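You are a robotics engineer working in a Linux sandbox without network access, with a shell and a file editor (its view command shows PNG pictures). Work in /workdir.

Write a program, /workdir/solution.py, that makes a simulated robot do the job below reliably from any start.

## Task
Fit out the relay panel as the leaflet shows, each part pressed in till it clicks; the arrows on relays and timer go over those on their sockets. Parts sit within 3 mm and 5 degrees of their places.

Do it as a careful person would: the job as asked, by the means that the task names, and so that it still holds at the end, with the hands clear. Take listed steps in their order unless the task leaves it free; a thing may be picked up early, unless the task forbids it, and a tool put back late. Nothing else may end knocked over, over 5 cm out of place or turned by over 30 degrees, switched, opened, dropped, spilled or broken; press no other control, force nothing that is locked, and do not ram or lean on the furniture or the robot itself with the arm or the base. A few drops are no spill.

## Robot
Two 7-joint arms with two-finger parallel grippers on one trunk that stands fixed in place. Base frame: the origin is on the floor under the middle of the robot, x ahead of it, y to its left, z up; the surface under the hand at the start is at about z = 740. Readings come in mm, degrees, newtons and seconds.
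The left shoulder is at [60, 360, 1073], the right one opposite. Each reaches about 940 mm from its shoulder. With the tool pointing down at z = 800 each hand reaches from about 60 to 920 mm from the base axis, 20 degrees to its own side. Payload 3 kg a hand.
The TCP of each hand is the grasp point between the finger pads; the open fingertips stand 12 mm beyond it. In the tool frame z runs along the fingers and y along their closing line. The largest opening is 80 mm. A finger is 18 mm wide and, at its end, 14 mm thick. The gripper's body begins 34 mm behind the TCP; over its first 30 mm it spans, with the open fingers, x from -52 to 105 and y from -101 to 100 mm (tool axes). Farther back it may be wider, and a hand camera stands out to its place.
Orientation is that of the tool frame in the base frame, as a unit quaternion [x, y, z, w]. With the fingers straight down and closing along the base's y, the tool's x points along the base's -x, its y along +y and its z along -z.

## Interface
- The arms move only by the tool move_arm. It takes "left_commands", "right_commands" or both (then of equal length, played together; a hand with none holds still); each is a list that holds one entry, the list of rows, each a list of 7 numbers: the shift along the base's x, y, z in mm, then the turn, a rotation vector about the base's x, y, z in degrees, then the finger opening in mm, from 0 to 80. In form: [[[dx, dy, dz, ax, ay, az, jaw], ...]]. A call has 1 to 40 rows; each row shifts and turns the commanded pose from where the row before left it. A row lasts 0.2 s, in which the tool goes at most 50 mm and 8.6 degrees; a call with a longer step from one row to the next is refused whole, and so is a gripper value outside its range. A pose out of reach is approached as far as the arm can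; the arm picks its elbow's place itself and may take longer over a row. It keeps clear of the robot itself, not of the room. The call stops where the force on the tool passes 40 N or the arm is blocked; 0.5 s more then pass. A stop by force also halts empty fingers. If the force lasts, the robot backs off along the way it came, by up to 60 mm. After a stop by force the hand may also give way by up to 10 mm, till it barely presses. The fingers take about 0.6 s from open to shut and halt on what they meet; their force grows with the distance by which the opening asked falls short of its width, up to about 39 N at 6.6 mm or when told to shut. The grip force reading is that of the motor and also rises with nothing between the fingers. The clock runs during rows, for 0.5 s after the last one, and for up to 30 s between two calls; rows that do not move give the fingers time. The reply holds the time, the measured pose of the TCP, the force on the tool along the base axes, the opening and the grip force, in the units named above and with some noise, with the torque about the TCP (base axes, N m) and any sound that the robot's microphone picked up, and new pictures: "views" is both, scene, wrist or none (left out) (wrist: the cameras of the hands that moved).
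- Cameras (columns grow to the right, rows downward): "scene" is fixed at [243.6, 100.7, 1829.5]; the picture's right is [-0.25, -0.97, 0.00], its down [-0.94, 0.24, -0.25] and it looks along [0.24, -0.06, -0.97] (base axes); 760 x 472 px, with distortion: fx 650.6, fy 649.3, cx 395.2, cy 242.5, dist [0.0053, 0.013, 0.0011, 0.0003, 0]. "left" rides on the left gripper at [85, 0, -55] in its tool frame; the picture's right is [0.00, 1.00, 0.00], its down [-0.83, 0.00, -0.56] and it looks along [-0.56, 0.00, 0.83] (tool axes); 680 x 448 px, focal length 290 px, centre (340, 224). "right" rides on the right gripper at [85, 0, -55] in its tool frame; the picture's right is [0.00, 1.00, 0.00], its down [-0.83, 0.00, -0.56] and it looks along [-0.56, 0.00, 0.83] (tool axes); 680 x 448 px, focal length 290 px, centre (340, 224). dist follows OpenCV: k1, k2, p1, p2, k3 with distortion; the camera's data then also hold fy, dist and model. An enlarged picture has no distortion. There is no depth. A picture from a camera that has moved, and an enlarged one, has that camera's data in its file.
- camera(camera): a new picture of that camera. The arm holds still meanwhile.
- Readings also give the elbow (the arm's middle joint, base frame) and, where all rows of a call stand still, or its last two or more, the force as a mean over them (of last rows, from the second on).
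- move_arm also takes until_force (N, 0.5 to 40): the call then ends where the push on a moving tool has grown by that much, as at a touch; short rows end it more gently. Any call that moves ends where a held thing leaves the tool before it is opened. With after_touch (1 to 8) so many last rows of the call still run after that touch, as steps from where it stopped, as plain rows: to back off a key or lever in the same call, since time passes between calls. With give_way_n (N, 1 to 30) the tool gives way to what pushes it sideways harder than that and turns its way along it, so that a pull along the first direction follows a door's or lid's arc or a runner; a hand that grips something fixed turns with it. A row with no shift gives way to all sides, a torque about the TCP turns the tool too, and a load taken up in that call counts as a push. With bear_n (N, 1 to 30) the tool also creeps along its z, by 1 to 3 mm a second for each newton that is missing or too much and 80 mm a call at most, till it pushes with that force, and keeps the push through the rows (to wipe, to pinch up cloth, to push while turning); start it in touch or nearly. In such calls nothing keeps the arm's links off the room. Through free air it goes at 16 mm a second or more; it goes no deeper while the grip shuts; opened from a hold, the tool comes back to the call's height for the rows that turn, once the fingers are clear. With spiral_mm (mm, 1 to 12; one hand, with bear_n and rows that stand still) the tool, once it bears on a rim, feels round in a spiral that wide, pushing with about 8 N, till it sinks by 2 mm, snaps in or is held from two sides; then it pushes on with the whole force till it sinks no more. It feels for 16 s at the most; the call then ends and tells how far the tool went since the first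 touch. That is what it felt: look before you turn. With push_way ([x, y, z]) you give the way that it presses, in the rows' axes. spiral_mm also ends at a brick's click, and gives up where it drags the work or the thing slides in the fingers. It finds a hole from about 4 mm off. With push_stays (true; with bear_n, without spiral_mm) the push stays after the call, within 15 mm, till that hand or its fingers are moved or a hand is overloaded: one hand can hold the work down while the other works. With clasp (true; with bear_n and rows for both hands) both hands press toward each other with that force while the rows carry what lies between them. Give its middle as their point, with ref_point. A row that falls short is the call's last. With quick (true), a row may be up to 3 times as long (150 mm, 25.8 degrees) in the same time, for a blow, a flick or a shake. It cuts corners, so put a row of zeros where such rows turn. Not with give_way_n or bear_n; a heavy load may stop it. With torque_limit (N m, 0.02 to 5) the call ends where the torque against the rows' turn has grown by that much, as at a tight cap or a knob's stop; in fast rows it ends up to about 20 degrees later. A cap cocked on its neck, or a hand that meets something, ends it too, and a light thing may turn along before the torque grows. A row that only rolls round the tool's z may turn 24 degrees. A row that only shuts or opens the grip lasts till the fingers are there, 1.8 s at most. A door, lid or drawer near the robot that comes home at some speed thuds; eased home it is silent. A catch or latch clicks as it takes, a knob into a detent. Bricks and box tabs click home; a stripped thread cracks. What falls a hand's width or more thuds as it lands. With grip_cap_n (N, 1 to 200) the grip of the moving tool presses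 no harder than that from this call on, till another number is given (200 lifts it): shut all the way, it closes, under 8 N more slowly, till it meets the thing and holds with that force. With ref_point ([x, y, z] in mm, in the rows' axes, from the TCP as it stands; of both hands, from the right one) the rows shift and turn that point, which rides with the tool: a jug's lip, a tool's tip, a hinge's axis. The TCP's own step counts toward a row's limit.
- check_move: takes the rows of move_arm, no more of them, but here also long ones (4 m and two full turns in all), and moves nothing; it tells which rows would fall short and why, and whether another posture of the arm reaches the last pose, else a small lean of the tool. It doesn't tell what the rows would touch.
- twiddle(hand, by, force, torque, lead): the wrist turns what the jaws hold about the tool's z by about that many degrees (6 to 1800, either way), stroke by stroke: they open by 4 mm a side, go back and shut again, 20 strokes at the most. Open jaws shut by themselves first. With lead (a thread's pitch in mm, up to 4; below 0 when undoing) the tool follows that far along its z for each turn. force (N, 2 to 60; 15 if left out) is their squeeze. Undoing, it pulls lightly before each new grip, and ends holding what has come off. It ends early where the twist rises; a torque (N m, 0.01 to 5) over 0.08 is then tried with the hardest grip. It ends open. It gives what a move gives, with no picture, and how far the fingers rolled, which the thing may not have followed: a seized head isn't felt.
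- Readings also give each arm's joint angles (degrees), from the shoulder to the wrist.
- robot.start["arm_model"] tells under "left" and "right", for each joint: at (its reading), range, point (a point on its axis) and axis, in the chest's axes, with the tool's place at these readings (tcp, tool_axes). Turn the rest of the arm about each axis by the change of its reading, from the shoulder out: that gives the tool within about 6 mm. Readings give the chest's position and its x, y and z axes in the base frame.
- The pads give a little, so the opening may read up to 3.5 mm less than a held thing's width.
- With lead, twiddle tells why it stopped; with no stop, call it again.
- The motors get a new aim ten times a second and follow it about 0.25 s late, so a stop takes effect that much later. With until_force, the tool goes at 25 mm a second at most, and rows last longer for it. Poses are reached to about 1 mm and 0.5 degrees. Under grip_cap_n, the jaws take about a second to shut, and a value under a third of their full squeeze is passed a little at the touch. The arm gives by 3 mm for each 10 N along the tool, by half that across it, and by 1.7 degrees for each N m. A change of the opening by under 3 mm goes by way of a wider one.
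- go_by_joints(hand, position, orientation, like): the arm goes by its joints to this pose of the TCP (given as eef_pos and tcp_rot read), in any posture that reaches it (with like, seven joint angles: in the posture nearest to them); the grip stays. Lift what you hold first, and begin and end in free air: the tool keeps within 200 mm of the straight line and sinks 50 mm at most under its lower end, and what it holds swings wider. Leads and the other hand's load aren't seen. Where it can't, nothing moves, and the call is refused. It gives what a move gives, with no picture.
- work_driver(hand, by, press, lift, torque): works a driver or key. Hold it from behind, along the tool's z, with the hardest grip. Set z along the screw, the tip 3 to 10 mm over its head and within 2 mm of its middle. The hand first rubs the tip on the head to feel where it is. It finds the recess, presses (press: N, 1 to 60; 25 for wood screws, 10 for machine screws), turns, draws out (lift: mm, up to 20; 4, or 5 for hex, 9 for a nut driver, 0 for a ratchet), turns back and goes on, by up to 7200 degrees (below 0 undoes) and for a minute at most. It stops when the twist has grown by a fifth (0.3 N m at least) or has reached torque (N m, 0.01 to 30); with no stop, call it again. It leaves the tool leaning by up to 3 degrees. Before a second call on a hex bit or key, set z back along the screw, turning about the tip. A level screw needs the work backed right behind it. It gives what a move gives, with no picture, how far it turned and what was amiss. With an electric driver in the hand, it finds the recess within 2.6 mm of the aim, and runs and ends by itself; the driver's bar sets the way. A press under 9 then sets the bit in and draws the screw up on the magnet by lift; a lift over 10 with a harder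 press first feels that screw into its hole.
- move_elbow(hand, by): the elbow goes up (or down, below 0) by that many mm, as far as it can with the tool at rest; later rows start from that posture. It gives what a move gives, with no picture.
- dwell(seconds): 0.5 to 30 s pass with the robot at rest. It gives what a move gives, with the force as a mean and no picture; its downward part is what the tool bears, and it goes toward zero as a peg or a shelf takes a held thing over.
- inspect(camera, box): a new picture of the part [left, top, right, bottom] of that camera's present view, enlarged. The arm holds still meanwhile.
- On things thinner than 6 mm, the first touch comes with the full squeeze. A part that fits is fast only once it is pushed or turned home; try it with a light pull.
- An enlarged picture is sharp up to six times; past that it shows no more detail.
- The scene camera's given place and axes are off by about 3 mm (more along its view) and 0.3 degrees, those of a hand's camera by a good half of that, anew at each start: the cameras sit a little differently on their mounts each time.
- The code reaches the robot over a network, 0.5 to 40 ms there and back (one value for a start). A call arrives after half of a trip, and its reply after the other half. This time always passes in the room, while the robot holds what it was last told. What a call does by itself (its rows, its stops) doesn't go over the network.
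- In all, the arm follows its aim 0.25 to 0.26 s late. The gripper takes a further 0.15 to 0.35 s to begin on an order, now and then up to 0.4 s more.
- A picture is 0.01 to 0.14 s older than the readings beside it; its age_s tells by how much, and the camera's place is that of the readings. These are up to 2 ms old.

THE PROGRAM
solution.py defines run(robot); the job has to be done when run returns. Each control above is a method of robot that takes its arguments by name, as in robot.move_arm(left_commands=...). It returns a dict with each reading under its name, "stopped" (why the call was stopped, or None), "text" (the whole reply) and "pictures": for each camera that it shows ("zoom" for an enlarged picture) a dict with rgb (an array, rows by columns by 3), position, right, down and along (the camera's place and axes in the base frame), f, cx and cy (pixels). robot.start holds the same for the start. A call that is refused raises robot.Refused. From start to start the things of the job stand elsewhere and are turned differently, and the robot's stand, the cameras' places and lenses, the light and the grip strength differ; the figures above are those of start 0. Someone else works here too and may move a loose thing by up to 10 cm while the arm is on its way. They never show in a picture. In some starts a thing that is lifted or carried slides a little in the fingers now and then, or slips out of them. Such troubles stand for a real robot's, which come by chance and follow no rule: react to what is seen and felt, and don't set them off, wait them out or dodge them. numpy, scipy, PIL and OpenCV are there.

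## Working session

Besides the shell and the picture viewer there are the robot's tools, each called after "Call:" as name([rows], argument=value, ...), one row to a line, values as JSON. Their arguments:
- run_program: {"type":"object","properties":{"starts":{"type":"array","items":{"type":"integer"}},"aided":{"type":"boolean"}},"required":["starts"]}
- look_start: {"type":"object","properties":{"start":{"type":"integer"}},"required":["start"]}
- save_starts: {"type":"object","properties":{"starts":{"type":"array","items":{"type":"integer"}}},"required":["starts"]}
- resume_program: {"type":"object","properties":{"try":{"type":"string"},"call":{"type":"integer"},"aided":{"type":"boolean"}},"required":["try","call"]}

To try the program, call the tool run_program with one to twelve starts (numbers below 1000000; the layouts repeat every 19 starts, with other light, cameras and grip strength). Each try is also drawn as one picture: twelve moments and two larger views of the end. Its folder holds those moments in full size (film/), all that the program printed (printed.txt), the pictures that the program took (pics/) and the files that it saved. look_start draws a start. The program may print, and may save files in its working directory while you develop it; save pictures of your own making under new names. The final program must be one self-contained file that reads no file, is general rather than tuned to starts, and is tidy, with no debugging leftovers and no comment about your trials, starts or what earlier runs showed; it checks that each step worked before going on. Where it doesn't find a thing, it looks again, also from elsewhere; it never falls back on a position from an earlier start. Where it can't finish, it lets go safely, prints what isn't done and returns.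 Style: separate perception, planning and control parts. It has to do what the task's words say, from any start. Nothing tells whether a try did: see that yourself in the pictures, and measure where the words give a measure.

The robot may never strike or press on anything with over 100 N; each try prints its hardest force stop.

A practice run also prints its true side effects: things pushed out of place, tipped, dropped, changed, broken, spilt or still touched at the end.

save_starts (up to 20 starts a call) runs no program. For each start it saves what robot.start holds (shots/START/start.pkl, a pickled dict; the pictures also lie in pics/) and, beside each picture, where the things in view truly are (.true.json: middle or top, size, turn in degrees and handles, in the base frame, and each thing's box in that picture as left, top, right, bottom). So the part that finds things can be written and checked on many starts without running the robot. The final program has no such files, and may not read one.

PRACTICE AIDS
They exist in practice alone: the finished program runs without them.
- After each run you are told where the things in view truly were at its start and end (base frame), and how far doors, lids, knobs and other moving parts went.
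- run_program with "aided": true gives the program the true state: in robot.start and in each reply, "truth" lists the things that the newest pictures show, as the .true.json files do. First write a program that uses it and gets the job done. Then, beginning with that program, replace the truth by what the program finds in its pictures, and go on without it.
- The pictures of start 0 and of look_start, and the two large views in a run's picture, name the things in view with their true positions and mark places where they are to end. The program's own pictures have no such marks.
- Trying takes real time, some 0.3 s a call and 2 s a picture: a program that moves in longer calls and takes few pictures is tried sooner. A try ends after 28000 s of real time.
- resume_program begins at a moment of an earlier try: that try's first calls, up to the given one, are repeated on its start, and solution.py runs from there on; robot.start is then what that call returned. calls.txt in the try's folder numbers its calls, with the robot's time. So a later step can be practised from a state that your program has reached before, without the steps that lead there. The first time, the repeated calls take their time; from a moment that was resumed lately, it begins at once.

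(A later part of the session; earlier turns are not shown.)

```bash
cd /workdir; cat src/p4b_room.py src/p4c_moves.py
```

```text
# ======================================================================================
# Planning: free room, routes and places to look from
# ======================================================================================

def outside_points(solids, spacing):
    """Points on the edges and faces of some solids, without those buried among them."""
    points = np.concatenate([Shape(solids, 0.7 * spacing).points]
                            + [np.r_[solid.corners, solid.patches(spacing)[0]] for solid in solids])
    return points[~np.any([solid.holds(points, -0.5) for solid in solids], axis=0)]


@functools.lru_cache(maxsize=None)
def finger_points(opening, closed=None):
    return outside_points(finger_blocks(opening, closed), 5.0)


BODY_POINTS = outside_points(GRIPPER_BODY, 15.0)
OPEN = 80.0
TRAVEL_LEVEL = TABLE + 72  # above any part that may have been moved into the way


class Terrain:
    """The heights of the things on the table and of what stands round it."""

    PLAN = Plan(1.5)

    def __init__(self, things, table):
        plan, self.table, self.grown = self.PLAN, table, {}
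        self.heights = np.full(plan.shape, TABLE, np.float32)
        for thing in things:
            corners = carry(thing.pose, thing.kind.corners)
            rows, columns = (np.arange(k.min(), k.max() + 1) for k in plan.index(corners))
            cells = grid(rows, columns)
            where = tuple(cells.T)
            self.heights[where] = np.maximum(self.heights[where], thing.top_at(plan.place(cells)))
        (_, right), (far, left) = plan.index(table.min(axis=0) - 12), plan.index(table.max(axis=0) + 12)
        self.heights[:, left:] = TABLE + 120
        self.heights[:, :right] = self.heights[far:] = np.inf

    def room(self, poses, points, margin):
        """For each pose, how high the lowest of its points is over what lies within the margin."""
        if margin not in self.grown:
            size = 2 * round(margin / self.PLAN.cell) + 1
            self.grown[margin] = cv2.dilate(self.heights, cv2.getStructuringElement(cv2.MORPH_ELLIPSE, (size, size)))
        poses, result = np.asarray(poses, np.float32).reshape(-1, 4, 4), [np.zeros(0)]
        points = points.T.astype(np.float32)
        for first in range(0, len(poses), 200):
            some = poses[first:first + 200]
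            world = np.moveaxis(some[:, :3, :3] @ points + some[:, :3, 3:], 1, 2)
            result.append(np.min(world[..., 2] - self.grown[margin][self.PLAN.index(world)], axis=1))
        return np.concatenate(result)

    def level_ground(self):
        """Places on the table and its boards, the free level room round each and the way to the edge."""
        heights, kernel = self.heights[::2, ::2], np.ones((3, 3), np.uint8)
        plan = Plan(2 * self.PLAN.cell)
        level = (heights < TABLE + 12) & (cv2.erode(heights, kernel) > cv2.dilate(heights, kernel) - 1)
        free, inland = (plan.cell * cv2.distanceTransform(area, cv2.DIST_L2, 5)
                        for area in (level.astype(np.uint8), plan.filled(self.table)))
        cells = 3 * np.argwhere((level & (inland > 55))[::3, ::3])
        where = tuple(cells.T)
        return np.c_[plan.place(cells), heights[where]], free[where], inland[where]


def route(reach, terrain, start, goal, opening, load=np.zeros((0, 3))):
    """Corners of a way up, across and down on which the hand and its load (points) stay clear."""
    points = np.r_[BODY_POINTS, finger_points(round(opening)), load]
    middle = tool_pose([520, 0.6 * reach.shoulder[1], 0], heading([460, -0.4 * reach.shoulder[1]]))
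    upright = [reach.upright(start), reach.upright(goal)]
    halfway = [placed(pose, (start[:3, 3] + goal[:3, 3]) / 2) for pose in upright]
    for detour in ([], upright, halfway, [middle]):
        for level in np.arange(TRAVEL_LEVEL, 1140, 15):
            across = [raised(pose, max(level - carry(pose, points)[:, 2].min(), 0))
                      for pose in [start] + detour + [goal]]
            rows = np.array(across[:1] + reach.path(across))
            if (reach.margin(rows).min() > min(-9, reach.margin(start) - 9)
                    and terrain.room(rows, points, 18).min() > 18):
                corners = [start] + across + [goal]
                return [b for a, b in zip(corners, corners[1:]) if sum(gap_between(a, b)) > 0.01] or [goal]
    raise Trouble("no free way for the hand")


# A wish for a view: the hand's yaw from the arm's line and its tilt, then how far the camera is
# behind, beside and above what it looks at.
CLOSE_VIEWS = [(0, 0, 90, 110, 200), (0, 0, 90, -110, 200), (0, 0, 40, 0, 200)]
OTHER_VIEWS = [(-70, 0, 110, 0, 190), (0, 25, -10, 0, 200), (100, 0, 110, 0, 190)]
WIDE_VIEWS = [(0, 15, 70, 130, 300), (0, 15, 70, -130, 300), (0, 25, -50, 0, 300), (0, 5, 190, 0, 300)]
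MOUNT_VIEWS = [(-70, 0, 125, 0, 220), (0, 25, 15, 0, 210), (0, -12, 195, 0, 230), (80, 0, 105, 0, 190),
               (140, 0, 125, 0, 220)]


def viewpoints(reach, terrain, screens, target, wishes):
    """Tool poses, as near to the wishes as can be, from which the camera sees the target."""
    def candidates(wish):
        for yaw, tilt, back, side, up in wish + changes:
            yaw = bearing + reach.sign * yaw
            eye = carry(shift(*target) @ turn(Z, yaw), [-back, side, up])
            tool = tool_pose([0, 0, 0], yaw, tilt)
            tool = shift(*(eye - carry(tool, HAND_CAMERA[:3, 3]))) @ tool
            x, y, depth = carry(inverse(tool @ HAND_CAMERA), target)
            if (abs(x) < 0.65 * depth and -0.55 * depth < y < 0.12 * depth and reach.margin(tool) > 4
                    and all(np.linalg.norm(eye - carry(other, HAND_CAMERA[:3, 3])) > 50 for other in chosen)
                    and terrain.room(tool, points, 18)[0] > 22):
                yield tool, eye

    changes = np.random.default_rng(0).normal(size=(240, 5)) * [35, 10, 70, 70, 40]
    changes *= np.linspace(0, 1.5, len(changes))[:, None]
    changes[:, 4] = np.abs(changes[:, 4])
    bearing = heading(target - reach.shoulder)
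    points, chosen = np.r_[BODY_POINTS, finger_points(OPEN)], []
    for wish in wishes:
        clear = (tool for tool, eye in candidates(wish) if not screened(target[None] + 5 * Z, eye, screens)[0])
        chosen += itertools.islice(itertools.chain(clear, (tool for tool, _ in candidates(wish))), 1)
    return chosen
# ======================================================================================
# Planning: grasps and moves
# ======================================================================================

FINGER_GAPS = [(8.0, 0.0), (5.0, 0.6), (3.0, 2.5), (2.0, 4.0)]  # room on each side of a part, and its cost
PUT_DOWN_COST = 12.0
SKEWS = [(x, 0, z) for x in (0, 11, -11, 22, -22) for z in (0, 11, -11, 22, -22) if x or z]


@functools.lru_cache(maxsize=None)
def grasps_of(kind):
    """All tool poses, in a part's frame, in which the gripper can hold it; their widths and costs."""
    found = []
    for hold in kind.holds:
        gripper = np.r_[finger_points(hold.width + 4), BODY_POINTS[BODY_POINTS[:, 2] > -50]]
        for sign, lean in itertools.product((1, -1), np.arange(-180, 180, 11.25)):
            axes, along = np.eye(4), Y if hold.across[2] else -Z
            axes[:3, :3] = np.c_[np.cross(sign * hold.across, along), sign * hold.across, along]
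            for (i, spot), (j, setback) in itertools.product(enumerate(hold.spots), enumerate(hold.setbacks)):
                pose = shift(*spot) @ axes @ turn(Y, lean) @ shift(z=-setback)
                points = carry(pose, gripper)
                if not any(solid.holds(points, 1.0).any() for solid in kind.bulk):
                    found.append((pose, hold.width, hold.cost + 0.8 * i + 0.7 * j))
    return [np.array(values) for values in zip(*found)]


@functools.lru_cache(maxsize=None)
def skewed_grasps(kind, skew):
    """For the grasps turned by a rotation vector: the step to there, and the width between the fingers."""
    steps, widths, points = [], [], outside_points(kind.bulk, 4.0)
    for grasp, width in zip(*grasps_of(kind)[:2]):
        x, y, z = carry(inverse(grasp @ turn(skew)), points).T
        between = np.r_[y[(np.abs(x) < 11) & (z < 13)], 0]
        steps.append(turn(skew) @ shift(y=(between.min() + between.max()) / 2))
        widths.append(2 * np.ceil(max(np.ptp(between), width) / 2) if z[np.abs(x) < 30].min() > -33 else OPEN)
    return np.array(steps), np.array(widths)


def stance_costs(terrain, reaches, tools, widths, steepest, give=0.0):
    """For tool poses at which the fingers shut or open: the cost for each arm, and the best gap.

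    With some give, the usual margins are waived and the hand may come that much too low.
    """
    care = 0.0 if give else 1.0
    lean = angle_between(tools[:, :3, 2], -Z)
    roll = np.abs(90 - angle_between(tools[:, :3, 1], Z))
    costs, gaps = np.full((len(reaches), len(tools)), np.inf), np.zeros(len(tools))
    left = np.flatnonzero((lean < steepest) & (roll < 40))
    margins = np.array([reach.margin(tools[left]) for reach in reaches]) + 6 * (1 - care)
    costs[:, left] = np.where(margins > 0, np.maximum(25 - margins, 0) / 10 + lean[left] / 25, np.inf)
    left = left[margins.max(axis=0) > 0]
    left = left[terrain.room(tools[left], BODY_POINTS, 3 + 4.5 * care) > 4 * care - give]
    crowding = np.full(len(tools), np.inf)
    for (gap, price), width in itertools.product(FINGER_GAPS, np.unique(widths[left])):
        trying = left[(widths[left] == width) & (gaps[left] == 0) & (width + 2 * gap <= OPEN)]
        fingers = finger_points(width + 2 * gap, width)
        fitting = trying[terrain.room(tools[trying], fingers, 1.5 * care) > care - give]
        for distance in (12, 24, 36):
            rolled = fitting[roll[fitting] > 3]
            caught = rolled[terrain.room(backed(tools[rolled], distance), fingers, 1.5) < 1]
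            fitting = np.setdiff1d(fitting, caught)
        gaps[fitting] = gap
        crowding[fitting] = (price + 1.0 * (terrain.room(tools[fitting], fingers, 4.5) < 1)
                             + 1.5 * (terrain.room(tools[fitting], BODY_POINTS, 18) < 8))
    return costs + crowding + roll / 10 + give, gaps


def wariness(tools, mishaps):
    """A price for each tool pose that is much like one at which a pick went wrong."""
    price = np.zeros(len(tools))
    for pose in mishaps:
        distance = np.linalg.norm(tools[:, :3, 3] - pose[:3, 3], axis=1)
        twist = angle_between(tools[:, :3, 1], pose[:3, 1])
        angle = angle_between(tools[:, :3, 2], pose[:3, 2]) + np.minimum(twist, 180 - twist)
        price += 8 * np.exp(-(distance / 12) ** 2 - (angle / 25) ** 2)
    return price


@dataclass
class Move:
    """A part taken by one hand and brought to its seat or to a free place."""

    part: Thing
    side: str
    grasp: np.ndarray
    width: float
    skew: np.ndarray  # from the grasp to where the fingers shut; they square the part up as they do
    slack: float  # how much wider than its width the part is till then
    gap: float  # room on each side as the fingers come down
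    goal: np.ndarray
    release: float  # the same as they let go
    slot: Slot
    cost: float

    def take_at(self, pose):
        """The tool pose at which the fingers shut on the part at this pose."""
        return pose @ self.grasp @ self.skew


class MovePlanner:
    """Finds the cheapest moves for one part; held is the move that has it in the hand already."""

    def __init__(self, part, others, world, reaches, held=None):
        self.part, self.held = part, held
        self.sides, self.reaches = list(reaches), list(reaches.values())
        self.terrain = Terrain(others, world.table)
        self.grasps, self.widths, self.costs = grasps_of(part.kind)
        if held:
            self.grasps, self.widths = np.r_[[held.grasp], self.grasps], np.r_[held.width, self.widths]
            self.costs = np.r_[0.0, self.costs]
        count = len(self.grasps)
        self.picks = np.full((len(reaches), count), np.inf)  # the cost of taking it, by arm and grasp
        self.skews, self.slacks, self.gaps = np.tile(np.eye(4), (count, 1, 1)), np.zeros(count), np.zeros(count)
        if held:
            self.picks[self.sides.index(held.side), 0], self.slacks[0] = 0.0, held.slack
        else:
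            self.add_picks(self.skews.copy(), self.widths, 0.0, world.mishaps)
            for skew in SKEWS if self.picks.min() > PUT_DOWN_COST else ():
                self.add_picks(*skewed_grasps(part.kind, skew), 3 + np.abs(skew).sum() / 3, world.mishaps)
        self.takeable = np.isfinite(self.picks).any(axis=1)

    def add_picks(self, skews, widths, price, mishaps):
        """Notes for each grasp how the part can be taken with it, if this way is cheaper than before."""
        tools = self.part.pose @ self.grasps @ skews
        costs, gaps = stance_costs(self.terrain, self.reaches, tools, widths, 60.0)
        costs += self.costs + price + wariness(tools, mishaps)
        better = costs.min(axis=0) < self.picks.min(axis=0)
        self.picks[:, better], self.skews[better] = costs[:, better], skews[better]
        self.slacks[better], self.gaps[better] = (widths - self.widths)[better], gaps[better]

    def stances(self, poses, useful=None, steepest=60.0, give=8.0):
        """Costs by arm, pose and grasp, and gaps by pose and grasp, for the part at these poses."""
        chosen = np.arange(len(self.grasps)) if useful is None else np.flatnonzero(useful)
        costs = np.full((len(self.reaches), len(poses), len(self.grasps)), np.inf)
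        gaps = np.zeros(costs.shape[1:])
        for k, pose in enumerate(poses):
            tools = pose @ self.grasps
            costs[:, k, chosen], gaps[k, chosen] = stance_costs(
                self.terrain, self.reaches, tools[chosen], self.widths[chosen], steepest)
            for allowance in (1.5, give) if self.held else ():
                if np.isinf(costs[self.sides.index(self.held.side), k, 0]):
                    costs[:, k, :1], gaps[k, :1] = stance_costs(
                        self.terrain, self.reaches, tools[:1], self.widths[:1], steepest + 6, allowance)
        return costs, gaps

    def seatings(self, seats):
        """The same for pressing the part in, which wants a hand that hardly leans."""
        costs, gaps = self.stances(seats, steepest=24.0, give=1.5)
        return costs + 3 * (angle_between(self.grasps[:, :3, 2], -Z) / 11.25) ** 2, gaps

    def moves(self, goals, costs, gaps, slot=None):
        """The moves to these goals, the cheapest first."""
        total = costs + self.picks[:, None]
        best = np.argwhere(np.isfinite(total))[np.argsort(total[np.isfinite(total)])[:40]]
        return [Move(self.part, self.sides[arm], self.grasps[k], self.widths[k], self.skews[k], self.slacks[k],
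                     self.gaps[k], goals[goal], gaps[goal, k], slot, total[arm, goal, k])
                for arm, goal, k in best]

    def free_spots(self, near, count, takers, avoid):
        """Roomy places near a point, in reach of an arm that can bring the part and of a taker."""
        places, free, inland = self.terrain.level_ground()
        ease = np.array([reach.ease(places + 30 * Z) for reach in self.reaches])
        ease = np.minimum(ease[self.takeable].max(axis=0), ease[takers].max(axis=0))
        merits = (np.minimum(free, 80) + np.minimum(ease, 40) + np.minimum(inland, 150)
                  - 0.2 * np.linalg.norm(places - near, axis=1))
        usable = (free > 0.65 * self.part.kind.radius) & (ease > -40)
        for place in avoid:
            usable &= np.linalg.norm(places - place, axis=1) > 140
        spots = []
        while usable.any() and len(spots) < count:
            spots.append(places[usable][np.argmax(merits[usable])])
            usable &= np.linalg.norm(places - spots[-1], axis=1) > 60
        return spots

    def resting_places(self, rests, spots):
        """Poses in which the part may rest on these spots, and a price for each near the table's edge."""
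        kind = self.part.kind
        poses = [shift(*spot[:2], spot[2] + kind.height_at_rest(rest)) @ turn(Z, yaw) @ rest
                 for spot in spots for rest in rests for yaw in range(0, 360, 30)]
        poses = [pose for pose, room in zip(poses, self.terrain.room(poses, kind.skin, 7.5)) if room > -1]
        outline = self.terrain.table.astype(np.float32)
        inland = np.array([cv2.pointPolygonTest(outline, pose[:2, 3].tolist(), True) for pose in poses])
        return poses, np.maximum(130 - inland, 0) / 12

    def onto(self, place, slot=None):
        """Moves that put the part down, or seat it, at this pose."""
        useful = np.isfinite(self.picks).any(axis=0)
        return self.moves([place], *(self.seatings([place]) if slot else self.stances([place], useful)), slot)

    def toward(self, slot, panel, detours):
        """Moves that seat the part, or that begin a way there with so many put-downs."""
        kind = self.part.kind
        seats = [panel.pose @ slot.seat @ symmetry for symmetry in kind.symmetries]
        seating, gaps = self.seatings(seats)
        if detours == 0:
            return self.moves(seats, seating, gaps, slot)
        last_leg = seating.min(axis=1) + self.costs
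        takers = np.isfinite(last_leg).any(axis=1)
        if not (takers.any() and self.takeable.any()):
            return []
        near = (self.part.position + seats[0][:3, 3]) / 2
        if detours == 1:
            places, prices = self.resting_places([UPRIGHT], self.free_spots(near, 10, takers, []))
            costs, gaps = self.stances(places, np.isfinite(np.r_[last_leg, self.picks]).any(axis=0))
        else:
            places, prices = self.resting_places(kind.rests[:5], self.free_spots(near, 4, takers, []))
            costs, gaps = self.stances(places)
        prices = prices + PUT_DOWN_COST
        onward = prices + np.min(costs + last_leg[:, None], axis=(0, 2))
        if detours == 2:
            again = np.min(costs + onward[:, None], axis=1, initial=np.inf) + self.costs
            onward = np.minimum(onward, prices + np.min(costs + again[:, None], axis=(0, 2)))
        return self.moves(places, costs + onward[:, None], gaps)

    def aside(self, avoid):
        """Moves that take the part out of the way of these places."""
        if not self.takeable.any():
            return []
        spots = self.free_spots(self.part.position, 6, self.takeable, avoid)
        places, prices = self.resting_places(self.part.kind.rests[:5], spots)
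        costs, gaps = self.stances(places, np.isfinite(self.picks).any(axis=0))
        lying = np.array([place[2, 2] < 0.9 for place in places], bool)
        return self.moves(places, costs + (prices + PUT_DOWN_COST * lying)[:, None], gaps)
```

```bash
cd /workdir; cat src/p4d_choice.py src/p4a_reach.py
```

```text
# ======================================================================================
# Planning: the next move
# ======================================================================================

def moves_toward(slot, parts, things, world, reaches):
    """The moves that bring any of these parts nearer to a slot, the cheapest first."""
    planners = [MovePlanner(part, [thing for thing in things if thing is not part], world, reaches)
                for part in parts]
    moves = []
    for detours in range(3):
        if not moves or moves[0].cost > detours * PUT_DOWN_COST + 5:
            moves += [move for planner in planners for move in planner.toward(slot, world.panel, detours)]
            moves.sort(key=lambda move: move.cost)
    return moves


def next_moves(slot, world, reaches):
    """Moves for a part of the slot's kind or, if others are in its way, for one of those."""
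    seat = world.panel.pose @ slot.seat
    squatters = [part for part in world.loose() if on_seat(part, slot.kind, seat)]
    parts = [part for part in world.loose() if part.kind is slot.kind]
    parts = [part for part in parts if part in squatters][:1] or parts
    places = [seat[:3, 3]] + [part.position for part in parts]
    blockers = [part for part in squatters if part not in parts]
    if not blockers:
        moves = moves_toward(slot, parts, world.things, world, reaches)
        if moves:
            return moves
        near = sorted(world.loose(), key=lambda thing: np.linalg.norm(thing.position - places, axis=1).min())
        near = [thing for thing in near if thing not in parts or len(parts) > 1][:4]
        for group in [[thing] for thing in near] + [near]:
            others = [part for part in parts if part not in group]
            if moves_toward(slot, others, world.apart_from(*group), world, reaches):
                blockers = group
                break
    for blocker in blockers:
        moves = MovePlanner(blocker, world.apart_from(blocker), world, reaches).aside(places)
        if moves:
            return moves
    return []


def on_seat(part, kind, seat):
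    """Whether a part lies where a part of this kind would come down to its seat."""
    points = carry(part.pose, part.kind.skin)
    return np.isfinite(Thing(kind, seat).top_at(points)).any()
# ======================================================================================
# Planning: what an arm can reach
# ======================================================================================

DOWN = turn(Y, 180)
UPPER_ARM, FOREARM, FOREARM_CRANK = 326.6, 392.8, 12.1
WRIST_OFFSET, WRIST_TO_TCP = 88.0, 207.0
SPAN_RANGE = (222.0, 708.0)
ROLL_RANGE = (-180.0, 105.0)  # beyond it the elbow swings out
ROW_SHIFT, ROW_TURN = 46.0, 8.2
STAGE_ROWS, STAGE_LEAN = 7, 18.0


def tool_pose(position, yaw=0.0, tilt=0.0):
    """Fingers down; at yaw 0 the camera is on the robot's side, and tilt raises it."""
    return shift(*position) @ turn(Z, yaw) @ turn(Y, tilt) @ DOWN


def raised(pose, height):
    return shift(z=height) @ pose


def backed(tools, distance):
    """Tool poses drawn back upward, within the plane between their fingers."""
    across, result = tools[..., :3, 1], tools.copy()
    result[..., :3, 3] += distance * unit(Z - across * across[..., 2:])
    return result


@dataclass
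class Posture:
    wrist: np.ndarray  # its centre
    span: np.ndarray  # from the shoulder to there
    forearm: np.ndarray  # its direction
    hinge: np.ndarray  # the axis about which the wrist bends
    bend: np.ndarray
    roll: np.ndarray


class Reach:
    """Closed-form model of one arm with its elbow up. It takes one tool pose or many."""

    def __init__(self, side, chest):
        self.sign = 1 if side == "right" else -1
        self.shoulder = np.add(chest, [60, -360 * self.sign, 0])
        self.wall = -np.inf  # the y of the wall at the table's right end
        self.least_bend = 12 if side == "right" else -5  # a straight wrist swings the elbow out

    def posture(self, tool):
        along = tool[..., :3, 2]
        knuckle = tool[..., :3, 3] - WRIST_TO_TCP * along
        radial = unit((knuckle - self.shoulder) * [1, 1, 0])
        away = unit(np.cross(np.cross(radial, Z), along))
        forearm = radial - 0.7 * Z
        for _ in range(4):
            outward = forearm - along * dot(forearm, along)[..., None]
            outward = unit(outward + away * np.maximum(0.35 - dot(outward, away), 0)[..., None])
            wrist = knuckle - WRIST_OFFSET * outward
            span = np.linalg.norm(wrist - self.shoulder, axis=-1)
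            line = unit(wrist - self.shoulder)
            cosine = (span ** 2 + FOREARM ** 2 - UPPER_ARM ** 2) / (2 * span * FOREARM)
            dip = np.arccos(np.clip(cosine, -1, 1))[..., None] + np.radians(FOREARM_CRANK)
            forearm = line * np.cos(dip) + unit(line * line[..., 2:] - Z) * np.sin(dip)
        roll = self.sign * heading([-dot(outward, tool[..., :3, 0]), dot(outward, tool[..., :3, 1])])
        middle = np.mean(ROLL_RANGE)
        bend = heading([dot(forearm, along), dot(forearm, outward)])
        return Posture(wrist, span, forearm, np.cross(outward, along), bend, middle + wrap(roll - middle))

    def joints(self, tool, elbow):
        """The joint angles of that posture, given the elbow's."""
        arm = self.posture(tool)
        level = unit(np.cross(Z, arm.wrist - self.shoulder))
        twist = heading([arm.hinge @ level, arm.hinge @ np.cross(arm.forearm, level)])
        return [self.sign * heading(arm.wrist - self.shoulder), angle_between(arm.forearm, Z) - elbow, 0.0,
                elbow, self.sign * twist, arm.bend, arm.roll]

    def margin(self, tool):
        """Room left to the nearest limit, roughly in mm or degrees; below 0 is out of reach."""
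        arm = self.posture(tool)
        sideways = np.abs(heading((arm.wrist - self.shoulder).T))
        return np.min([arm.span - SPAN_RANGE[0], SPAN_RANGE[1] - arm.span,
                       arm.roll - ROLL_RANGE[0], ROLL_RANGE[1] - arm.roll,
                       2 * (arm.bend - self.least_bend), 150 - arm.bend, 2 * (70 - sideways),
                       arm.wrist[..., 2] - TABLE - 130, arm.wrist[..., 1] - self.wall - 130], axis=0)

    def ease(self, places):
        """The same for the distance alone, with the fingers straight down at each of some places."""
        tools = np.tile(DOWN, (len(places), 1, 1))
        tools[:, :3, 3] = places
        span = self.posture(tools).span
        return np.minimum(span - SPAN_RANGE[0], SPAN_RANGE[1] - span)

    def yaw_and_lean(self, tool):
        """The tool's yaw, unwound as the wrist's roll demands, and its lean as a rotation vector."""
        rotation = Rotation.from_matrix((tool @ DOWN)[:3, :3])
        _, _, z, w = rotation.as_quat()
        yaw = 2 * heading([w, z])
        lean = (Rotation.from_rotvec(-yaw * Z, degrees=True) * rotation).as_rotvec(degrees=True)
        expected = heading(tool[:3, 3] - self.shoulder) - self.sign * self.posture(tool).roll
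        return expected + wrap(yaw - expected), lean

    def course(self, start, end):
        """The straight way between two poses: the pose at any share of it, and its length in rows."""
        def at(share):
            return (shift(*(start[:3, 3] + share * travel)) @ turn(Z, yaw_a + share * (yaw_b - yaw_a))
                    @ turn(lean_a + share * (lean_b - lean_a)) @ DOWN)

        (yaw_a, lean_a), (yaw_b, lean_b) = self.yaw_and_lean(start), self.yaw_and_lean(end)
        travel = end[:3, 3] - start[:3, 3]
        swing = abs(yaw_b - yaw_a) + np.linalg.norm(lean_b - lean_a)
        return at, max(np.linalg.norm(travel) / ROW_SHIFT, swing / ROW_TURN)

    def line(self, start, end):
        """Poses a row apart, easing in and out, on the way from start (left out) to end."""
        at, rows = self.course(start, end)
        weights = np.r_[0.4, np.ones(int(np.ceil(rows))), 0.4, 0.1] if rows > 0.15 else np.ones(1)
        return [at(share) for share in np.cumsum(weights) / weights.sum()]

    def stages(self, start, end):
        """Stops on that way, so near together that the elbow cannot stray far between them."""
        at, rows = self.course(start, end)
        axes = np.array([at(share)[:3, 2] for share in np.linspace(0, 1, 9)])
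        count = int(max(rows / STAGE_ROWS, angle_between(axes[1:], axes[:-1]).sum() / STAGE_LEAN)) + 1
        return [at(share) for share in np.arange(1, count + 1) / count]

    def upright(self, tool):
        """The tool pose without its lean."""
        return tool_pose(tool[:3, 3], self.yaw_and_lean(tool)[0])

    def path(self, corners):
        """The rows through several poses."""
        return [pose for start, end in zip(corners, corners[1:]) for pose in self.line(start, end)]
```

```bash
cd /workdir; cat src/p5_control.py; sed -n 1,215p src/p6_job.py
```

```text
# ======================================================================================
# Control
# ======================================================================================

STILL = np.zeros(6)
MOST_ROWS = 40
PICTURE_SIZE, FOCAL = np.array([680, 448]), 290.0


class Arm:
    """One arm with its gripper and its camera."""

    def __init__(self, robot, side):
        self.robot, self.side, self.readings = robot, side, robot.start
        self.reach = Reach(side, robot.start["chest position"])
        self.rest = tool_pose([400, -400 * self.reach.sign, 1300])  # out of the other arm's way
        self.aim, self.jaw = self.pose, OPEN  # what the arm was last told
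        self.tone, self.mount = None, np.eye(4)
        self.camera_offsets = []  # between where the readings and the pictures have the camera

    @property
    def pose(self):
        pose = shift(*self.readings[f"{self.side}_eef_pos"])
        pose[:3, :3] = Rotation.from_quat(self.readings[f"{self.side}_tcp_rot"]).as_matrix()
        return pose

    @property
    def width(self):
        return self.readings[f"{self.side}_width"]

    @property
    def force(self):
        return np.array(self.readings[f"{self.side}_wrist_force"])

    @property
    def clicked(self):
        heard = [line for line in self.readings["text"].splitlines() if line.startswith("heard")]
        return any("snap" in line or "click" in line for line in heard)

    def commands(self, steps):
        return {f"{self.side}_commands": [[[*map(float, step), float(self.jaw)] for step in steps]]}

    def steps_through(self, poses):
        return [step_between(a, b) for a, b in zip([self.aim] + poses, poses)]

    def send(self, steps, **options):
        """Plays rows; tells whether all of them ran."""
        for first in range(0, len(steps), MOST_ROWS):
            rows = steps[first:first + MOST_ROWS]
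            self.readings = self.robot.move_arm(**self.commands(rows), **options)
            self.aim = functools.reduce(stepped, rows, self.aim)
            if self.readings["stopped"]:
                self.aim = self.pose
                return False
        return True

    def can_follow(self, corners):
        """Asks the robot whether the arm reaches every pose on the way through these corners."""
        poses = self.reach.path([self.aim] + corners)
        poses = poses[::-int(np.ceil(len(poses) / MOST_ROWS))][::-1]
        try:
            reply = self.robot.check_move(**self.commands(self.steps_through(poses)))
        except self.robot.Refused:
            return False
        return "fall short" not in reply["text"]

    def square_up(self):
        """Brings the elbow back over the line from the shoulder to the wrist if it has strayed."""
        joints = self.readings[f"{self.side}_joint angles"]
        if abs(joints[2]) < 15:
            return
        joints = self.reach.joints(self.aim, joints[3])
        with contextlib.suppress(self.robot.Refused):
            self.readings = self.robot.go_by_joints(
                hand=self.side, position=self.aim[:3, 3].tolist(), like=[float(angle) for angle in joints],
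                orientation=Rotation.from_matrix(self.aim[:3, :3]).as_quat().tolist())
            if self.readings["stopped"]:
                self.aim = self.pose
                raise Trouble("the hand was stopped on its way")

    def glide(self, goal):
        """Goes briskly and straight to a pose."""
        for _ in range(2):
            if not self.send(self.steps_through(self.reach.line(self.aim, goal))):
                raise Trouble("the hand was stopped on its way")
            distance, angle = gap_between(self.pose, goal)
            if distance < 4 and angle < 2:
                return
            self.aim = self.pose
        if distance > 12 or angle > 6:
            raise Trouble("the arm fell short")

    def follow(self, corners):
        """Goes through free air from corner to corner, feeling its way where it goes straight down."""
        for corner in corners:
            step = step_between(self.aim, corner)
            if np.abs(step[[0, 1, 3, 4, 5]]).max() > 3:
                for stop in self.reach.stages(self.aim, corner):
                    self.square_up()
                    self.glide(stop)
            elif step[2] > 0:
                self.glide(corner)
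            elif not self.creep(corner, 5.0, 6.0):
                raise Trouble("the hand met something on its way down")

    def creep(self, goal, pace, force):
        """Goes toward a pose at this many mm a row till the force grows; tells whether it got there.

        In free air, where the hand ends up corrects the notion of its aim, a little each time.
        """
        step = step_between(self.aim, goal)
        count = int(np.ceil(max(np.linalg.norm(step[:3]) / pace, np.linalg.norm(step[3:]) / 3, 1)))
        arrived = self.send([step / count] * count, until_force=float(force))
        if np.linalg.norm(self.force) < 2.5:
            miss = step_between(self.aim, self.pose)
            self.aim = stepped(self.aim, miss * (0.3 if np.linalg.norm(miss) < 2.5 else 1.0))
        return arrived

    def relax(self):
        """Takes the strain out of the arm."""
        if np.linalg.norm(self.force) > 2.5:
            self.send([step_between(self.aim, self.pose)])

    def set_jaw(self, opening):
        opening = min(opening, OPEN)
        if opening != self.jaw:
            self.jaw = opening
            self.send([STILL] * 3)

    def picture(self, target=None, span=None):
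        """A picture of the hand camera; with a span, enlarged to about that many mm round the target."""
        camera = self.pose @ HAND_CAMERA
        if span is None:
            picture = self.robot.camera(camera=self.side)["pictures"][self.side]
        else:
            x, y, depth = carry(inverse(camera), target)
            half = PICTURE_SIZE / 2 * np.clip(FOCAL * span / depth / PICTURE_SIZE[1], 1 / 6, 1)
            middle = np.clip(PICTURE_SIZE / 2 + FOCAL * np.array([x, y]) / depth, half, PICTURE_SIZE - half)
            box = np.r_[middle - half, middle + half].tolist()
            picture = self.robot.inspect(camera=self.side, box=box)["pictures"]["zoom"]
        self.camera_offsets.append(camera[:3, 3] - picture["position"])
        return {**picture, "position": picture["position"] + np.mean(self.camera_offsets, axis=0)}

    def view(self, target=None, span=None):
        return View(self.picture(target, span), self.width, self.tone, self.mount)
# ======================================================================================
# The job
# ======================================================================================

# Where a hand stops to look over its half of the table: x, y outward, and its yaw outward.
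SURVEYS = [[(400, 340, 0), (400, 115, 0), (620, 115, 0), (620, 340, 0)],
           [(480, 400, 30), (330, 200, -20), (520, 30, -40), (700, 230, 20)]]
HOVER = 42.0
TRIES_PER_SLOT = 18


class Job:
    """Brings the parts to their slots, one hand at a time."""

    def __init__(self, robot):
        self.arms = {side: Arm(robot, side) for side in ("left", "right")}
        self.reaches = {side: arm.reach for side, arm in self.arms.items()}
        self.arm = self.arms["left"]  # the one at work
        self.world = World()
        self.held = None  # the move whose part is in its hand
        self.studied = set()  # the parts seen from close by since anything moved them
        self.scene_of_work = None  # where things may have changed last

    # ---------------------------------------------------------------- getting about

    def terrain(self):
        return Terrain(self.world.things, self.world.table)

    def way_to(self, goal):
        arm, held = self.arm, self.held
        load = carry(inverse(held.grasp), held.part.kind.skin) if held else np.zeros((0, 3))
        return route(arm.reach, self.terrain(), arm.aim, goal, arm.jaw, load)

    def go(self, goal):
        self.arm.follow(self.way_to(goal))

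    def can_go(self, goal):
        try:
            return self.arm.can_follow(self.way_to(goal))
        except Trouble:
            return False

    def park(self):
        if gap_between(self.arm.pose, self.arm.rest)[0] > 20:
            self.go(self.arm.rest)

    def use(self, side):
        if side != self.arm.side:
            self.park()
            self.arm = self.arms[side]

    def use_nearer_arm(self, place):
        ease = {side: reach.ease(place[None] + 150 * Z)[0] for side, reach in self.reaches.items()}
        if ease[self.arm.side] < 0:
            self.use(max(ease, key=ease.get))

    # ---------------------------------------------------------------- looking

    def look(self, target, wishes, span=None, subject=None):
        """Views of a place, taken by the hand at work from the wished directions."""
        if not self.held:
            self.arm.set_jaw(OPEN)
        screens = [thing for thing in self.world.things
                   if thing.kind is LEAFLET or (subject and thing is not subject and not thing.kind.flat)]
        views = []
        for tool in viewpoints(self.arm.reach, self.terrain(), screens, target, wishes):
            if self.can_go(tool):
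                self.go(tool)
                views.append(self.arm.view(target, span))
        return views

    def survey(self, stops):
        """Both hands look over the whole table from high up."""
        self.park()
        views = []
        for arm in self.arms.values():
            arm.set_jaw(OPEN)
            pictures, outward = [], -arm.reach.sign
            for x, y, yaw in stops:
                arm.follow([tool_pose([x, outward * y, 1050], outward * yaw, 12)])
                pictures.append(arm.picture())
            arm.follow([arm.rest])
            arm.tone = mat_tone(pictures) if arm.tone is None else arm.tone
            views += [View(picture, OPEN, arm.tone, arm.mount) for picture in pictures]
        if self.world.table is None:
            self.world.table = table_outline(views)
            self.reaches["right"].wall = self.world.table[:, 1].min()
        self.world.update(views)
        self.studied.clear()

    def settle_doubts(self):
        """Looks from close by at what might be a part that is lacking."""
        doubts, self.world.doubts = self.world.doubts, []
        for part in doubts:
            if self.world.lacking([part.kind]):
                self.world.things.append(part)
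                self.use_nearer_arm(part.position)
                self.study(part)

    def find_everything(self):
        self.settle_doubts()
        for stops in SURVEYS:
            if not self.world.complete():
                self.survey(stops)
                self.settle_doubts()

    def look_round(self, place):
        """Finds the things anew, first round a place and then, if need be, all over the table."""
        self.use_nearer_arm(place)
        self.world.update(self.look(np.r_[place[:2], TABLE + 20], WIDE_VIEWS))
        self.studied.clear()
        self.find_everything()

    def calibrate(self):
        """Finds from views of the panel how the working hand's camera sits on its mount."""
        for _ in range(3):
            panel = self.world.panel
            self.scene_of_work = panel.position
            views = self.look(panel.position + 19 * Z, MOUNT_VIEWS, 220)
            others = [thing for thing in self.world.things if not thing.kind.flat]
            mount, pose, support = fit_mount(views, PANEL.shape, panel.pose, others)
            if support > 0.5:
                self.arm.mount = mount
                return self.world.set_pose(panel, pose)
            self.survey(SURVEYS[0])

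    def study(self, part):
        """Looks at a part from close by to find just how it lies; forgets it if it is not there."""
        self.scene_of_work = part.position
        views, sighting = [], Sighting(part, 0.0, 0.0)
        for wishes in (CLOSE_VIEWS, OTHER_VIEWS):
            views += self.look(part.position, wishes, 2.4 * part.kind.radius + 45, part)
            if len(views) > 1:
                sighting = examine(self.world.evidence(part, views), part.position, 120)
                part.pose = sighting.thing.pose
                if sighting.edges > 0.74 or sighting.colours < 0.1:
                    break
        if not sighting.convincing or sighting.edges < 0.55:
            self.world.things.remove(part)
            return False
        self.world.refit_boards(views, part.position)
        self.studied.add(part)
        return True

    # ---------------------------------------------------------------- choosing

    def feasible(self, move):
        """Whether there is a free way for a move, and the arm can follow it."""
        self.use(move.side)
        arm, goal = self.arm, move.goal @ move.grasp
        terrain = Terrain(self.world.apart_from(move.part), self.world.table)
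        start = arm.aim if self.held else move.take_at(move.part.pose)
        load = carry(inverse(move.grasp), move.part.kind.skin)
        try:
            corners = [] if self.held else route(arm.reach, self.terrain(), arm.aim, start, arm.jaw)
            corners += route(arm.reach, terrain, start, goal, move.width, load)
        except Trouble:
            return False
        return arm.can_follow(corners)

    def first_feasible(self, moves):
        ordered = sorted(moves, key=lambda move: move.cost - 1.0 * (move.side == self.arm.side))
        return next((move for move in ordered[:6] + ordered[6::8] if self.feasible(move)), None)

    def choose(self, slot):
        """The next move for a slot, once the part to be moved has been seen from close by."""
        while True:
            move = self.first_feasible(next_moves(slot, self.world, self.reaches))
            if move and move.part in self.studied:
                return move
            unseen = [part for part in self.world.loose() if part.kind is slot.kind and part not in self.studied]
            if not move and not unseen:
                raise Trouble(f"no way is seen to bring a {slot.kind.name}")
            if not move:
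                self.use_nearer_arm(unseen[0].position)
            part = move.part if move else unseen[0]
            if not self.study(part):
                raise Trouble(f"the {part.kind.name} is not where it was")

    def choose_for_held(self, slot):
        """The best move for the part in the hand as it sits there now."""
        held, world = self.held, self.world
        planner = MovePlanner(held.part, world.things, world, self.reaches, held)
        goal = world.seat_for(held.goal, held.slot) if held.slot else held.goal
        options = [lambda: planner.onto(goal, held.slot)] if slot else []
        if slot and slot.kind is held.part.kind:
            options += [functools.partial(planner.toward, slot, world.panel, detours) for detours in range(3)]
        options.append(lambda: planner.aside([world.panel.position]))
        for option in options:
            move = self.first_feasible(option())
            if move:
                return move
        raise Trouble(f"no place is seen for the {held.part.kind.name}")

    # ---------------------------------------------------------------- handling

    def check_hold(self):
        if not -4.5 < self.arm.width - self.held.width < 4.5 + self.held.slack:
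            raise Trouble(f"the {self.held.part.kind.name} is not in the fingers")

    def pick(self, move):
        arm, part, world = self.arm, move.part, self.world
        self.scene_of_work = part.position
        self.go(backed(move.take_at(part.pose), HOVER))
        arm.set_jaw(move.width + move.slack + 2 * move.gap)
        views = [arm.view()]
        sighting = refine(world.evidence(part, views), part.pose, freedom=ON_TABLE)
        tool = move.take_at(sighting.thing.pose)
        world.mishaps.append(tool)
        if not sighting.borne_out or world.disturbed(views, part.position):
            raise Trouble("things do not lie as they did")
        self.studied.discard(part)
        for height, pace in [(HOVER - 5, 3), (15, 4), (0, 2)]:
            if not arm.creep(backed(tool, height), pace, 5.0):
                break
```

```bash
cd /workdir; sed -n 215,420p src/p6_job.py; cat src/p3e_world.py
```

```text
                break
        if gap_between(arm.pose, tool)[0] > 3.0:
            raise Trouble(f"the fingers met something above the {part.kind.name}")
        arm.set_jaw(0.0)
        move.grasp = move.grasp @ shift(*carry(inverse(tool), arm.pose[:3, 3]) * [1, 0, 1])
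        self.held = move
        world.things.remove(part)
        self.check_hold()
        self.lift()
        world.mishaps.pop()

    def lift(self):
        """Draws the held part up a little, and leaves it alone if it is fast."""
        arm, kind = self.arm, self.held.part.kind
        arm.relax()
        came_up = arm.creep(raised(arm.aim, 22), 3.0, 20.0)
        self.check_hold()
        if not came_up:
            self.let_go()
            raise Trouble(f"the {kind.name} does not come up")

    def measure(self):
        """Finds how the part sits in the hand and, over a slot, where the panel is."""
        arm, held = self.arm, self.held
        self.check_hold()
        kind, middle = held.part.kind, (arm.pose @ inverse(held.grasp))[:3, 3]
        views = [arm.view(middle - 10 * Z, 2 * kind.radius + 40)] + ([arm.view()] if held.slot else [])
        sighting = fit_in_hand(views[:1], kind, views[0].tool @ inverse(held.grasp))
        if not sighting.borne_out:
            raise Trouble(f"the {kind.name} is not seen in the fingers")
        held.part.pose, held.grasp = sighting.thing.pose, inverse(sighting.thing.pose) @ views[0].tool
        if held.slot and not self.world.refit_panel(views, held.part):
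            self.world.update(self.look(self.world.panel.position, WIDE_VIEWS), SCENERY)

    def line_up(self, slot):
        """Carries the held part over its goal, and corrects the plan by what is seen there."""
        for _ in range(5):
            self.go(raised(self.held.goal @ self.held.grasp, HOVER))
            self.measure()
            self.held = self.choose_for_held(slot)
            distance, angle = gap_between(self.arm.pose, raised(self.held.goal @ self.held.grasp, HOVER))
            if distance < 8 and angle < 6:
                return
        raise Trouble(f"the {self.held.part.kind.name} does not come into line")

    def let_go(self):
        """Opens the hand just enough and lifts it off the part."""
        arm, held = self.arm, self.held
        self.scene_of_work = arm.pose[:3, 3]
        arm.relax()
        held.part.pose = tidied(held.part.kind, arm.pose @ inverse(held.grasp))
        arm.set_jaw(max(held.width, arm.width) + 2 * held.release)
        self.held = None
        self.world.things.append(held.part)
        if not arm.creep(raised(arm.aim, HOVER), 4.0, 6.0):
            raise Trouble("the fingers caught on something")

    def put_down(self):
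        arm, tool = self.arm, self.held.goal @ self.held.grasp
        if arm.creep(raised(tool, HOVER - 5), 3.0, 4.0) and arm.creep(raised(tool, 4), 4.0, 4.0):
            if arm.creep(raised(tool, -3), 0.6, 2.5):
                arm.creep(raised(tool, -25), 1.0, 2.5)
        self.check_hold()
        if arm.pose[2, 3] > tool[2, 3] + 9:
            raise Trouble("something lies in the way")
        self.let_go()

    def press_in(self):
        """Brings the held part down on its seat and presses it; tells whether it clicked."""
        arm, held = self.arm, self.held
        above = held.part.kind.entry + 3.5
        tool = held.goal @ held.grasp
        if not (arm.creep(raised(tool, HOVER - 5), 3.0, 4.0) and arm.creep(raised(tool, above + 3), 4.0, 4.0)):
            return False
        self.measure()
        tool = self.world.seat_for(held.goal, held.slot) @ held.grasp
        if gap_between(arm.pose, raised(tool, above))[0] > 6 or not arm.creep(raised(tool, above), 1.0, 4.0):
            return False
        for force in (16.0, 24.0, 32.0):
            way = arm.aim[2, 3] - tool[2, 3] + 0.3 * force + 1.5
            arm.creep(raised(arm.aim, -way), 0.8, max(force - arm.force[2], 2.0))
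            if arm.clicked:
                return True
        return False

    def confirm(self, part, slot):
        """Checks by eye that a part is home."""
        world = self.world
        views = [self.arm.view(part.position, 2 * part.kind.radius + 60)]
        glance = refine(world.evidence(part, views), world.seat_for(part.pose, slot), 4.0, UP_OR_DOWN)
        at_a_glance = glance.borne_out and world.in_slot(glance.thing.pose, slot)
        if not (at_a_glance or self.study(part) and world.in_slot(part.pose, slot)):
            raise Trouble(f"the {part.kind.name} is not home")
        world.seat(part, slot)

    def deliver(self, slot):
        """Takes the held part to its slot, or to a place on the way there."""
        for _ in range(3):
            self.line_up(slot)
            if not self.held.slot:
                return self.put_down()
            part = self.held.part
            if self.press_in():
                self.let_go()
                return self.confirm(part, slot)
            self.check_hold()
            self.lift()
        raise Trouble(f"the {self.held.part.kind.name} does not click in")

    def lay_aside(self):
        """Puts the held part on a free place or, failing that, down where it is."""
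        arm = self.arm
        try:
            self.held.slot = None
            self.held = self.choose_for_held(None)
            self.go(raised(self.held.goal @ self.held.grasp, HOVER))
            self.put_down()
        except Trouble:
            if self.held and arm.width > 5:
                arm.creep(raised(arm.aim, TABLE - arm.aim[2, 3]), 2.0, 3.0)
                self.let_go()

    def empty_hand(self):
        """Gets rid of a part that is still in the hand, and lifts the hand clear."""
        arm = self.arm
        arm.send([STILL] * 3)
        if self.held and arm.width > 5:
            arm.relax()
            if arm.creep(raised(arm.aim, 12), 1.0, 5.0):
                self.lay_aside()
            else:
                self.let_go()
        if self.held:
            self.held, self.scene_of_work = None, arm.pose[:3, 3]
        if arm.pose[2, 3] < TABLE + 130:
            arm.creep(raised(arm.aim, TABLE + 130 - arm.aim[2, 3]), 5.0, 10.0)

    # ---------------------------------------------------------------- the whole

    def prepare(self):
        for arm in self.arms.values():
            arm.follow([raised(arm.aim, max(1040 - arm.aim[2, 3], 1)), arm.rest])
        for stops in SURVEYS:
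            if any(self.world.lacking(kinds) for kinds, _ in SCENERY):
                self.survey(stops)
        if self.world.lacking([PANEL]):
            raise Trouble("the panel is not found")
        for side in reversed(self.arms):
            self.use(side)
            self.calibrate()
        self.find_everything()

    def advance(self, slot):
        """Makes one move toward filling a slot."""
        move = self.choose(slot)
        if move.part.kind is slot.kind and self.world.in_slot(move.part.pose, slot, 0.8):
            self.world.seat(move.part, slot)
        else:
            self.pick(move)
            self.deliver(slot)

    def fill(self, slot):
        upset = False
        for _ in range(TRIES_PER_SLOT):
            try:
                if upset:
                    self.empty_hand()
                    self.look_round(self.scene_of_work)
                upset = False
                self.advance(slot)
            except (Trouble, self.arm.robot.Refused) as trouble:
                print(f"{slot.name}: {trouble}")
                upset = True
            if slot in self.world.seated:
                return print(f"{slot.name}: home")
        raise Trouble(f"the {slot.name} could not be fitted")

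    def do(self):
        self.prepare()
        for slot in SLOTS:
            self.fill(slot)

    def finish(self):
        if self.world.table is not None:
            self.empty_hand()
            self.park()


def run(robot):
    job = Job(robot)
    for stage in (job.do, job.finish):
        try:
            stage()
        except (Trouble, robot.Refused) as trouble:
            print(f"Given up: {trouble}")
    undone = [slot.name for slot in SLOTS if slot not in job.world.seated]
    print("Not done: " + ", ".join(undone) if undone else "All parts are home.")
# ======================================================================================
# Perception: what is believed to lie where
# ======================================================================================

SCENERY = [([LEAFLET], 1), ([PANEL], 1), (BOARDS, 2)]
INVENTORY = SCENERY + [([COVER], 1), ([TIMER], 1), ([RELAY], 3), ([GREEN_PLUG], 1), ([ORANGE_PLUG], 1),
                       ([FUSE], 3)]


class World:
    """The things on the table, and which of them sit in their slots."""

    def __init__(self):
        self.table, self.things, self.seated = None, [], {}
        self.doubts = []  # what might be parts that are lacking
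        self.mishaps = []  # tool poses at which a pick went wrong

    @property
    def panel(self):
        return next(thing for thing in self.things if thing.kind is PANEL)

    def apart_from(self, *some):
        return [thing for thing in self.things if thing not in some]

    def loose(self):
        return [thing for thing in self.apart_from(*self.seated.values()) if thing.kind.holds]

    def lacking(self, kinds):
        """How many things of these kinds are yet to be found."""
        count = sum(number for alike, number in INVENTORY if alike[0] in kinds)
        return count - sum(thing.kind in kinds for thing in self.things)

    def complete(self):
        return not any(self.lacking(kinds) for kinds, _ in INVENTORY)

    def evidence(self, thing, views):
        return Evidence(thing.kind, views, self.apart_from(thing), self.table)

    def set_pose(self, thing, pose):
        if thing.kind is PANEL:
            for part in self.seated.values():
                part.pose = pose @ inverse(thing.pose) @ part.pose
        thing.pose = pose

    def update(self, views, inventory=INVENTORY):
        """Fits the known things anew, forgets the parts that are gone and looks for what is lacking."""
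        self.doubts = []
        for kinds, _ in inventory:
            gone = []
            for thing in self.apart_from(*self.seated.values()):
                if thing.kind in kinds and (evidence := self.evidence(thing, views)).shows(thing.pose):
                    sighting = refine(evidence, thing.pose)
                    if sighting.convincing:
                        self.set_pose(thing, sighting.thing.pose)
                    else:
                        gone.append(thing)
            wanted = self.lacking(kinds) + len(gone)
            found, doubtful = find(kinds, wanted, views, self.apart_from(*gone), self.table)
            self.doubts += [s.thing for s in doubtful if s.thing.kind.holds and s.colours > 0]
            for sighting in found:
                same = [thing for thing in gone if thing.kind is sighting.thing.kind]
                if same:
                    self.set_pose(same[0], sighting.thing.pose)
                    gone.remove(same[0])
                elif self.lacking(kinds):
                    self.things.append(sighting.thing)
            self.things = self.apart_from(*(thing for thing in gone if thing.kind.holds))

    def refit_panel(self, views, *in_front):
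        """Fits the panel anew from close by; tells whether it is there."""
        panel = self.panel
        pose, support = fit_edges(views, PANEL.shape, panel.pose, 3.0, ON_TABLE,
                                  [thing for thing in self.things if not thing.kind.flat] + list(in_front))
        if support > 0.5:
            self.set_pose(panel, pose)
        return support > 0.5

    def refit_boards(self, views, place):
        """Fits the boards near a place anew from close views of it."""
        for board in self.things:
            if board.kind in BOARDS and np.linalg.norm(board.position - place) < 170:
                screens = [thing for thing in self.things if not thing.kind.flat]
                pose, support = fit_edges(views, board.kind.shape, board.pose, 3.0, ON_TABLE, screens, 0.3)
                if support > 0.55:
                    board.pose = pose

    def seat_for(self, pose, slot):
        """Of the poses in which a part is home in this slot, the one turned most like the given one."""
        seats = [self.panel.pose @ slot.seat @ symmetry for symmetry in slot.kind.symmetries]
        return min(seats, key=lambda seat: gap_between(seat, pose)[1])

    def in_slot(self, pose, slot, height=2.0):
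        """Whether a part at this pose is in the slot, and no higher over its seat than this."""
        step = step_between(self.seat_for(pose, slot), pose)
        return np.linalg.norm(step[:2]) < 2.5 and abs(step[2]) < height and np.linalg.norm(step[3:]) < 4

    def seat(self, part, slot):
        part.pose, self.seated[slot] = self.seat_for(part.pose, slot), part

    def disturbed(self, views, place):
        """Whether the views show that a loose part near this place is no longer where it was."""
        near = [part for part in self.loose() if np.linalg.norm(part.position - place) < 160]
        evidences = [self.evidence(part, views) for part in near]
        return any(evidence.shows(part.pose) and evidence.agreement(part.pose) < 0.0
                   for part, evidence in zip(near, evidences))


def fit_in_hand(views, kind, pose):
    """Finds how a part sits between the pads, where it can slide and swing about their line."""
    def attempt(slip, reach, ways=4):
        start = stepped(pose, slip @ freedom)
        fitted, support = fit_edges(views, kind.shape, start, reach, freedom[:ways])
        return Sighting(Thing(kind, fitted), evidence.agreement(fitted), support)

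    def merit(sighting):
        return sighting.colours + 1.5 * sighting.edges

    axes = views[0].tool[:3, :3].T
    freedom = np.block([[axes, np.zeros((3, 3))], [np.zeros(3), axes[1]]])
    evidence = Evidence(kind, views, [])
    best = max((attempt(np.zeros(4), reach) for reach in (2.0, 4.0)), key=merit)
    for size in (1, 2, 3):
        if best.edges < 0.72:
            slips = size * np.array([3.5, 0, 3.5, 9]) * evidence.chance.normal(size=(12, 4))
            best = max([best] + [attempt(slip, 5.0) for slip in slips], key=merit)
    unswung = attempt(np.r_[axes @ (best.thing.position - pose[:3, 3]), 0], 2.0, 3)
    slight = gap_between(best.thing.pose, pose)[1] < 3.5 and unswung.edges > best.edges - 0.05
    return unswung if slight else best
```

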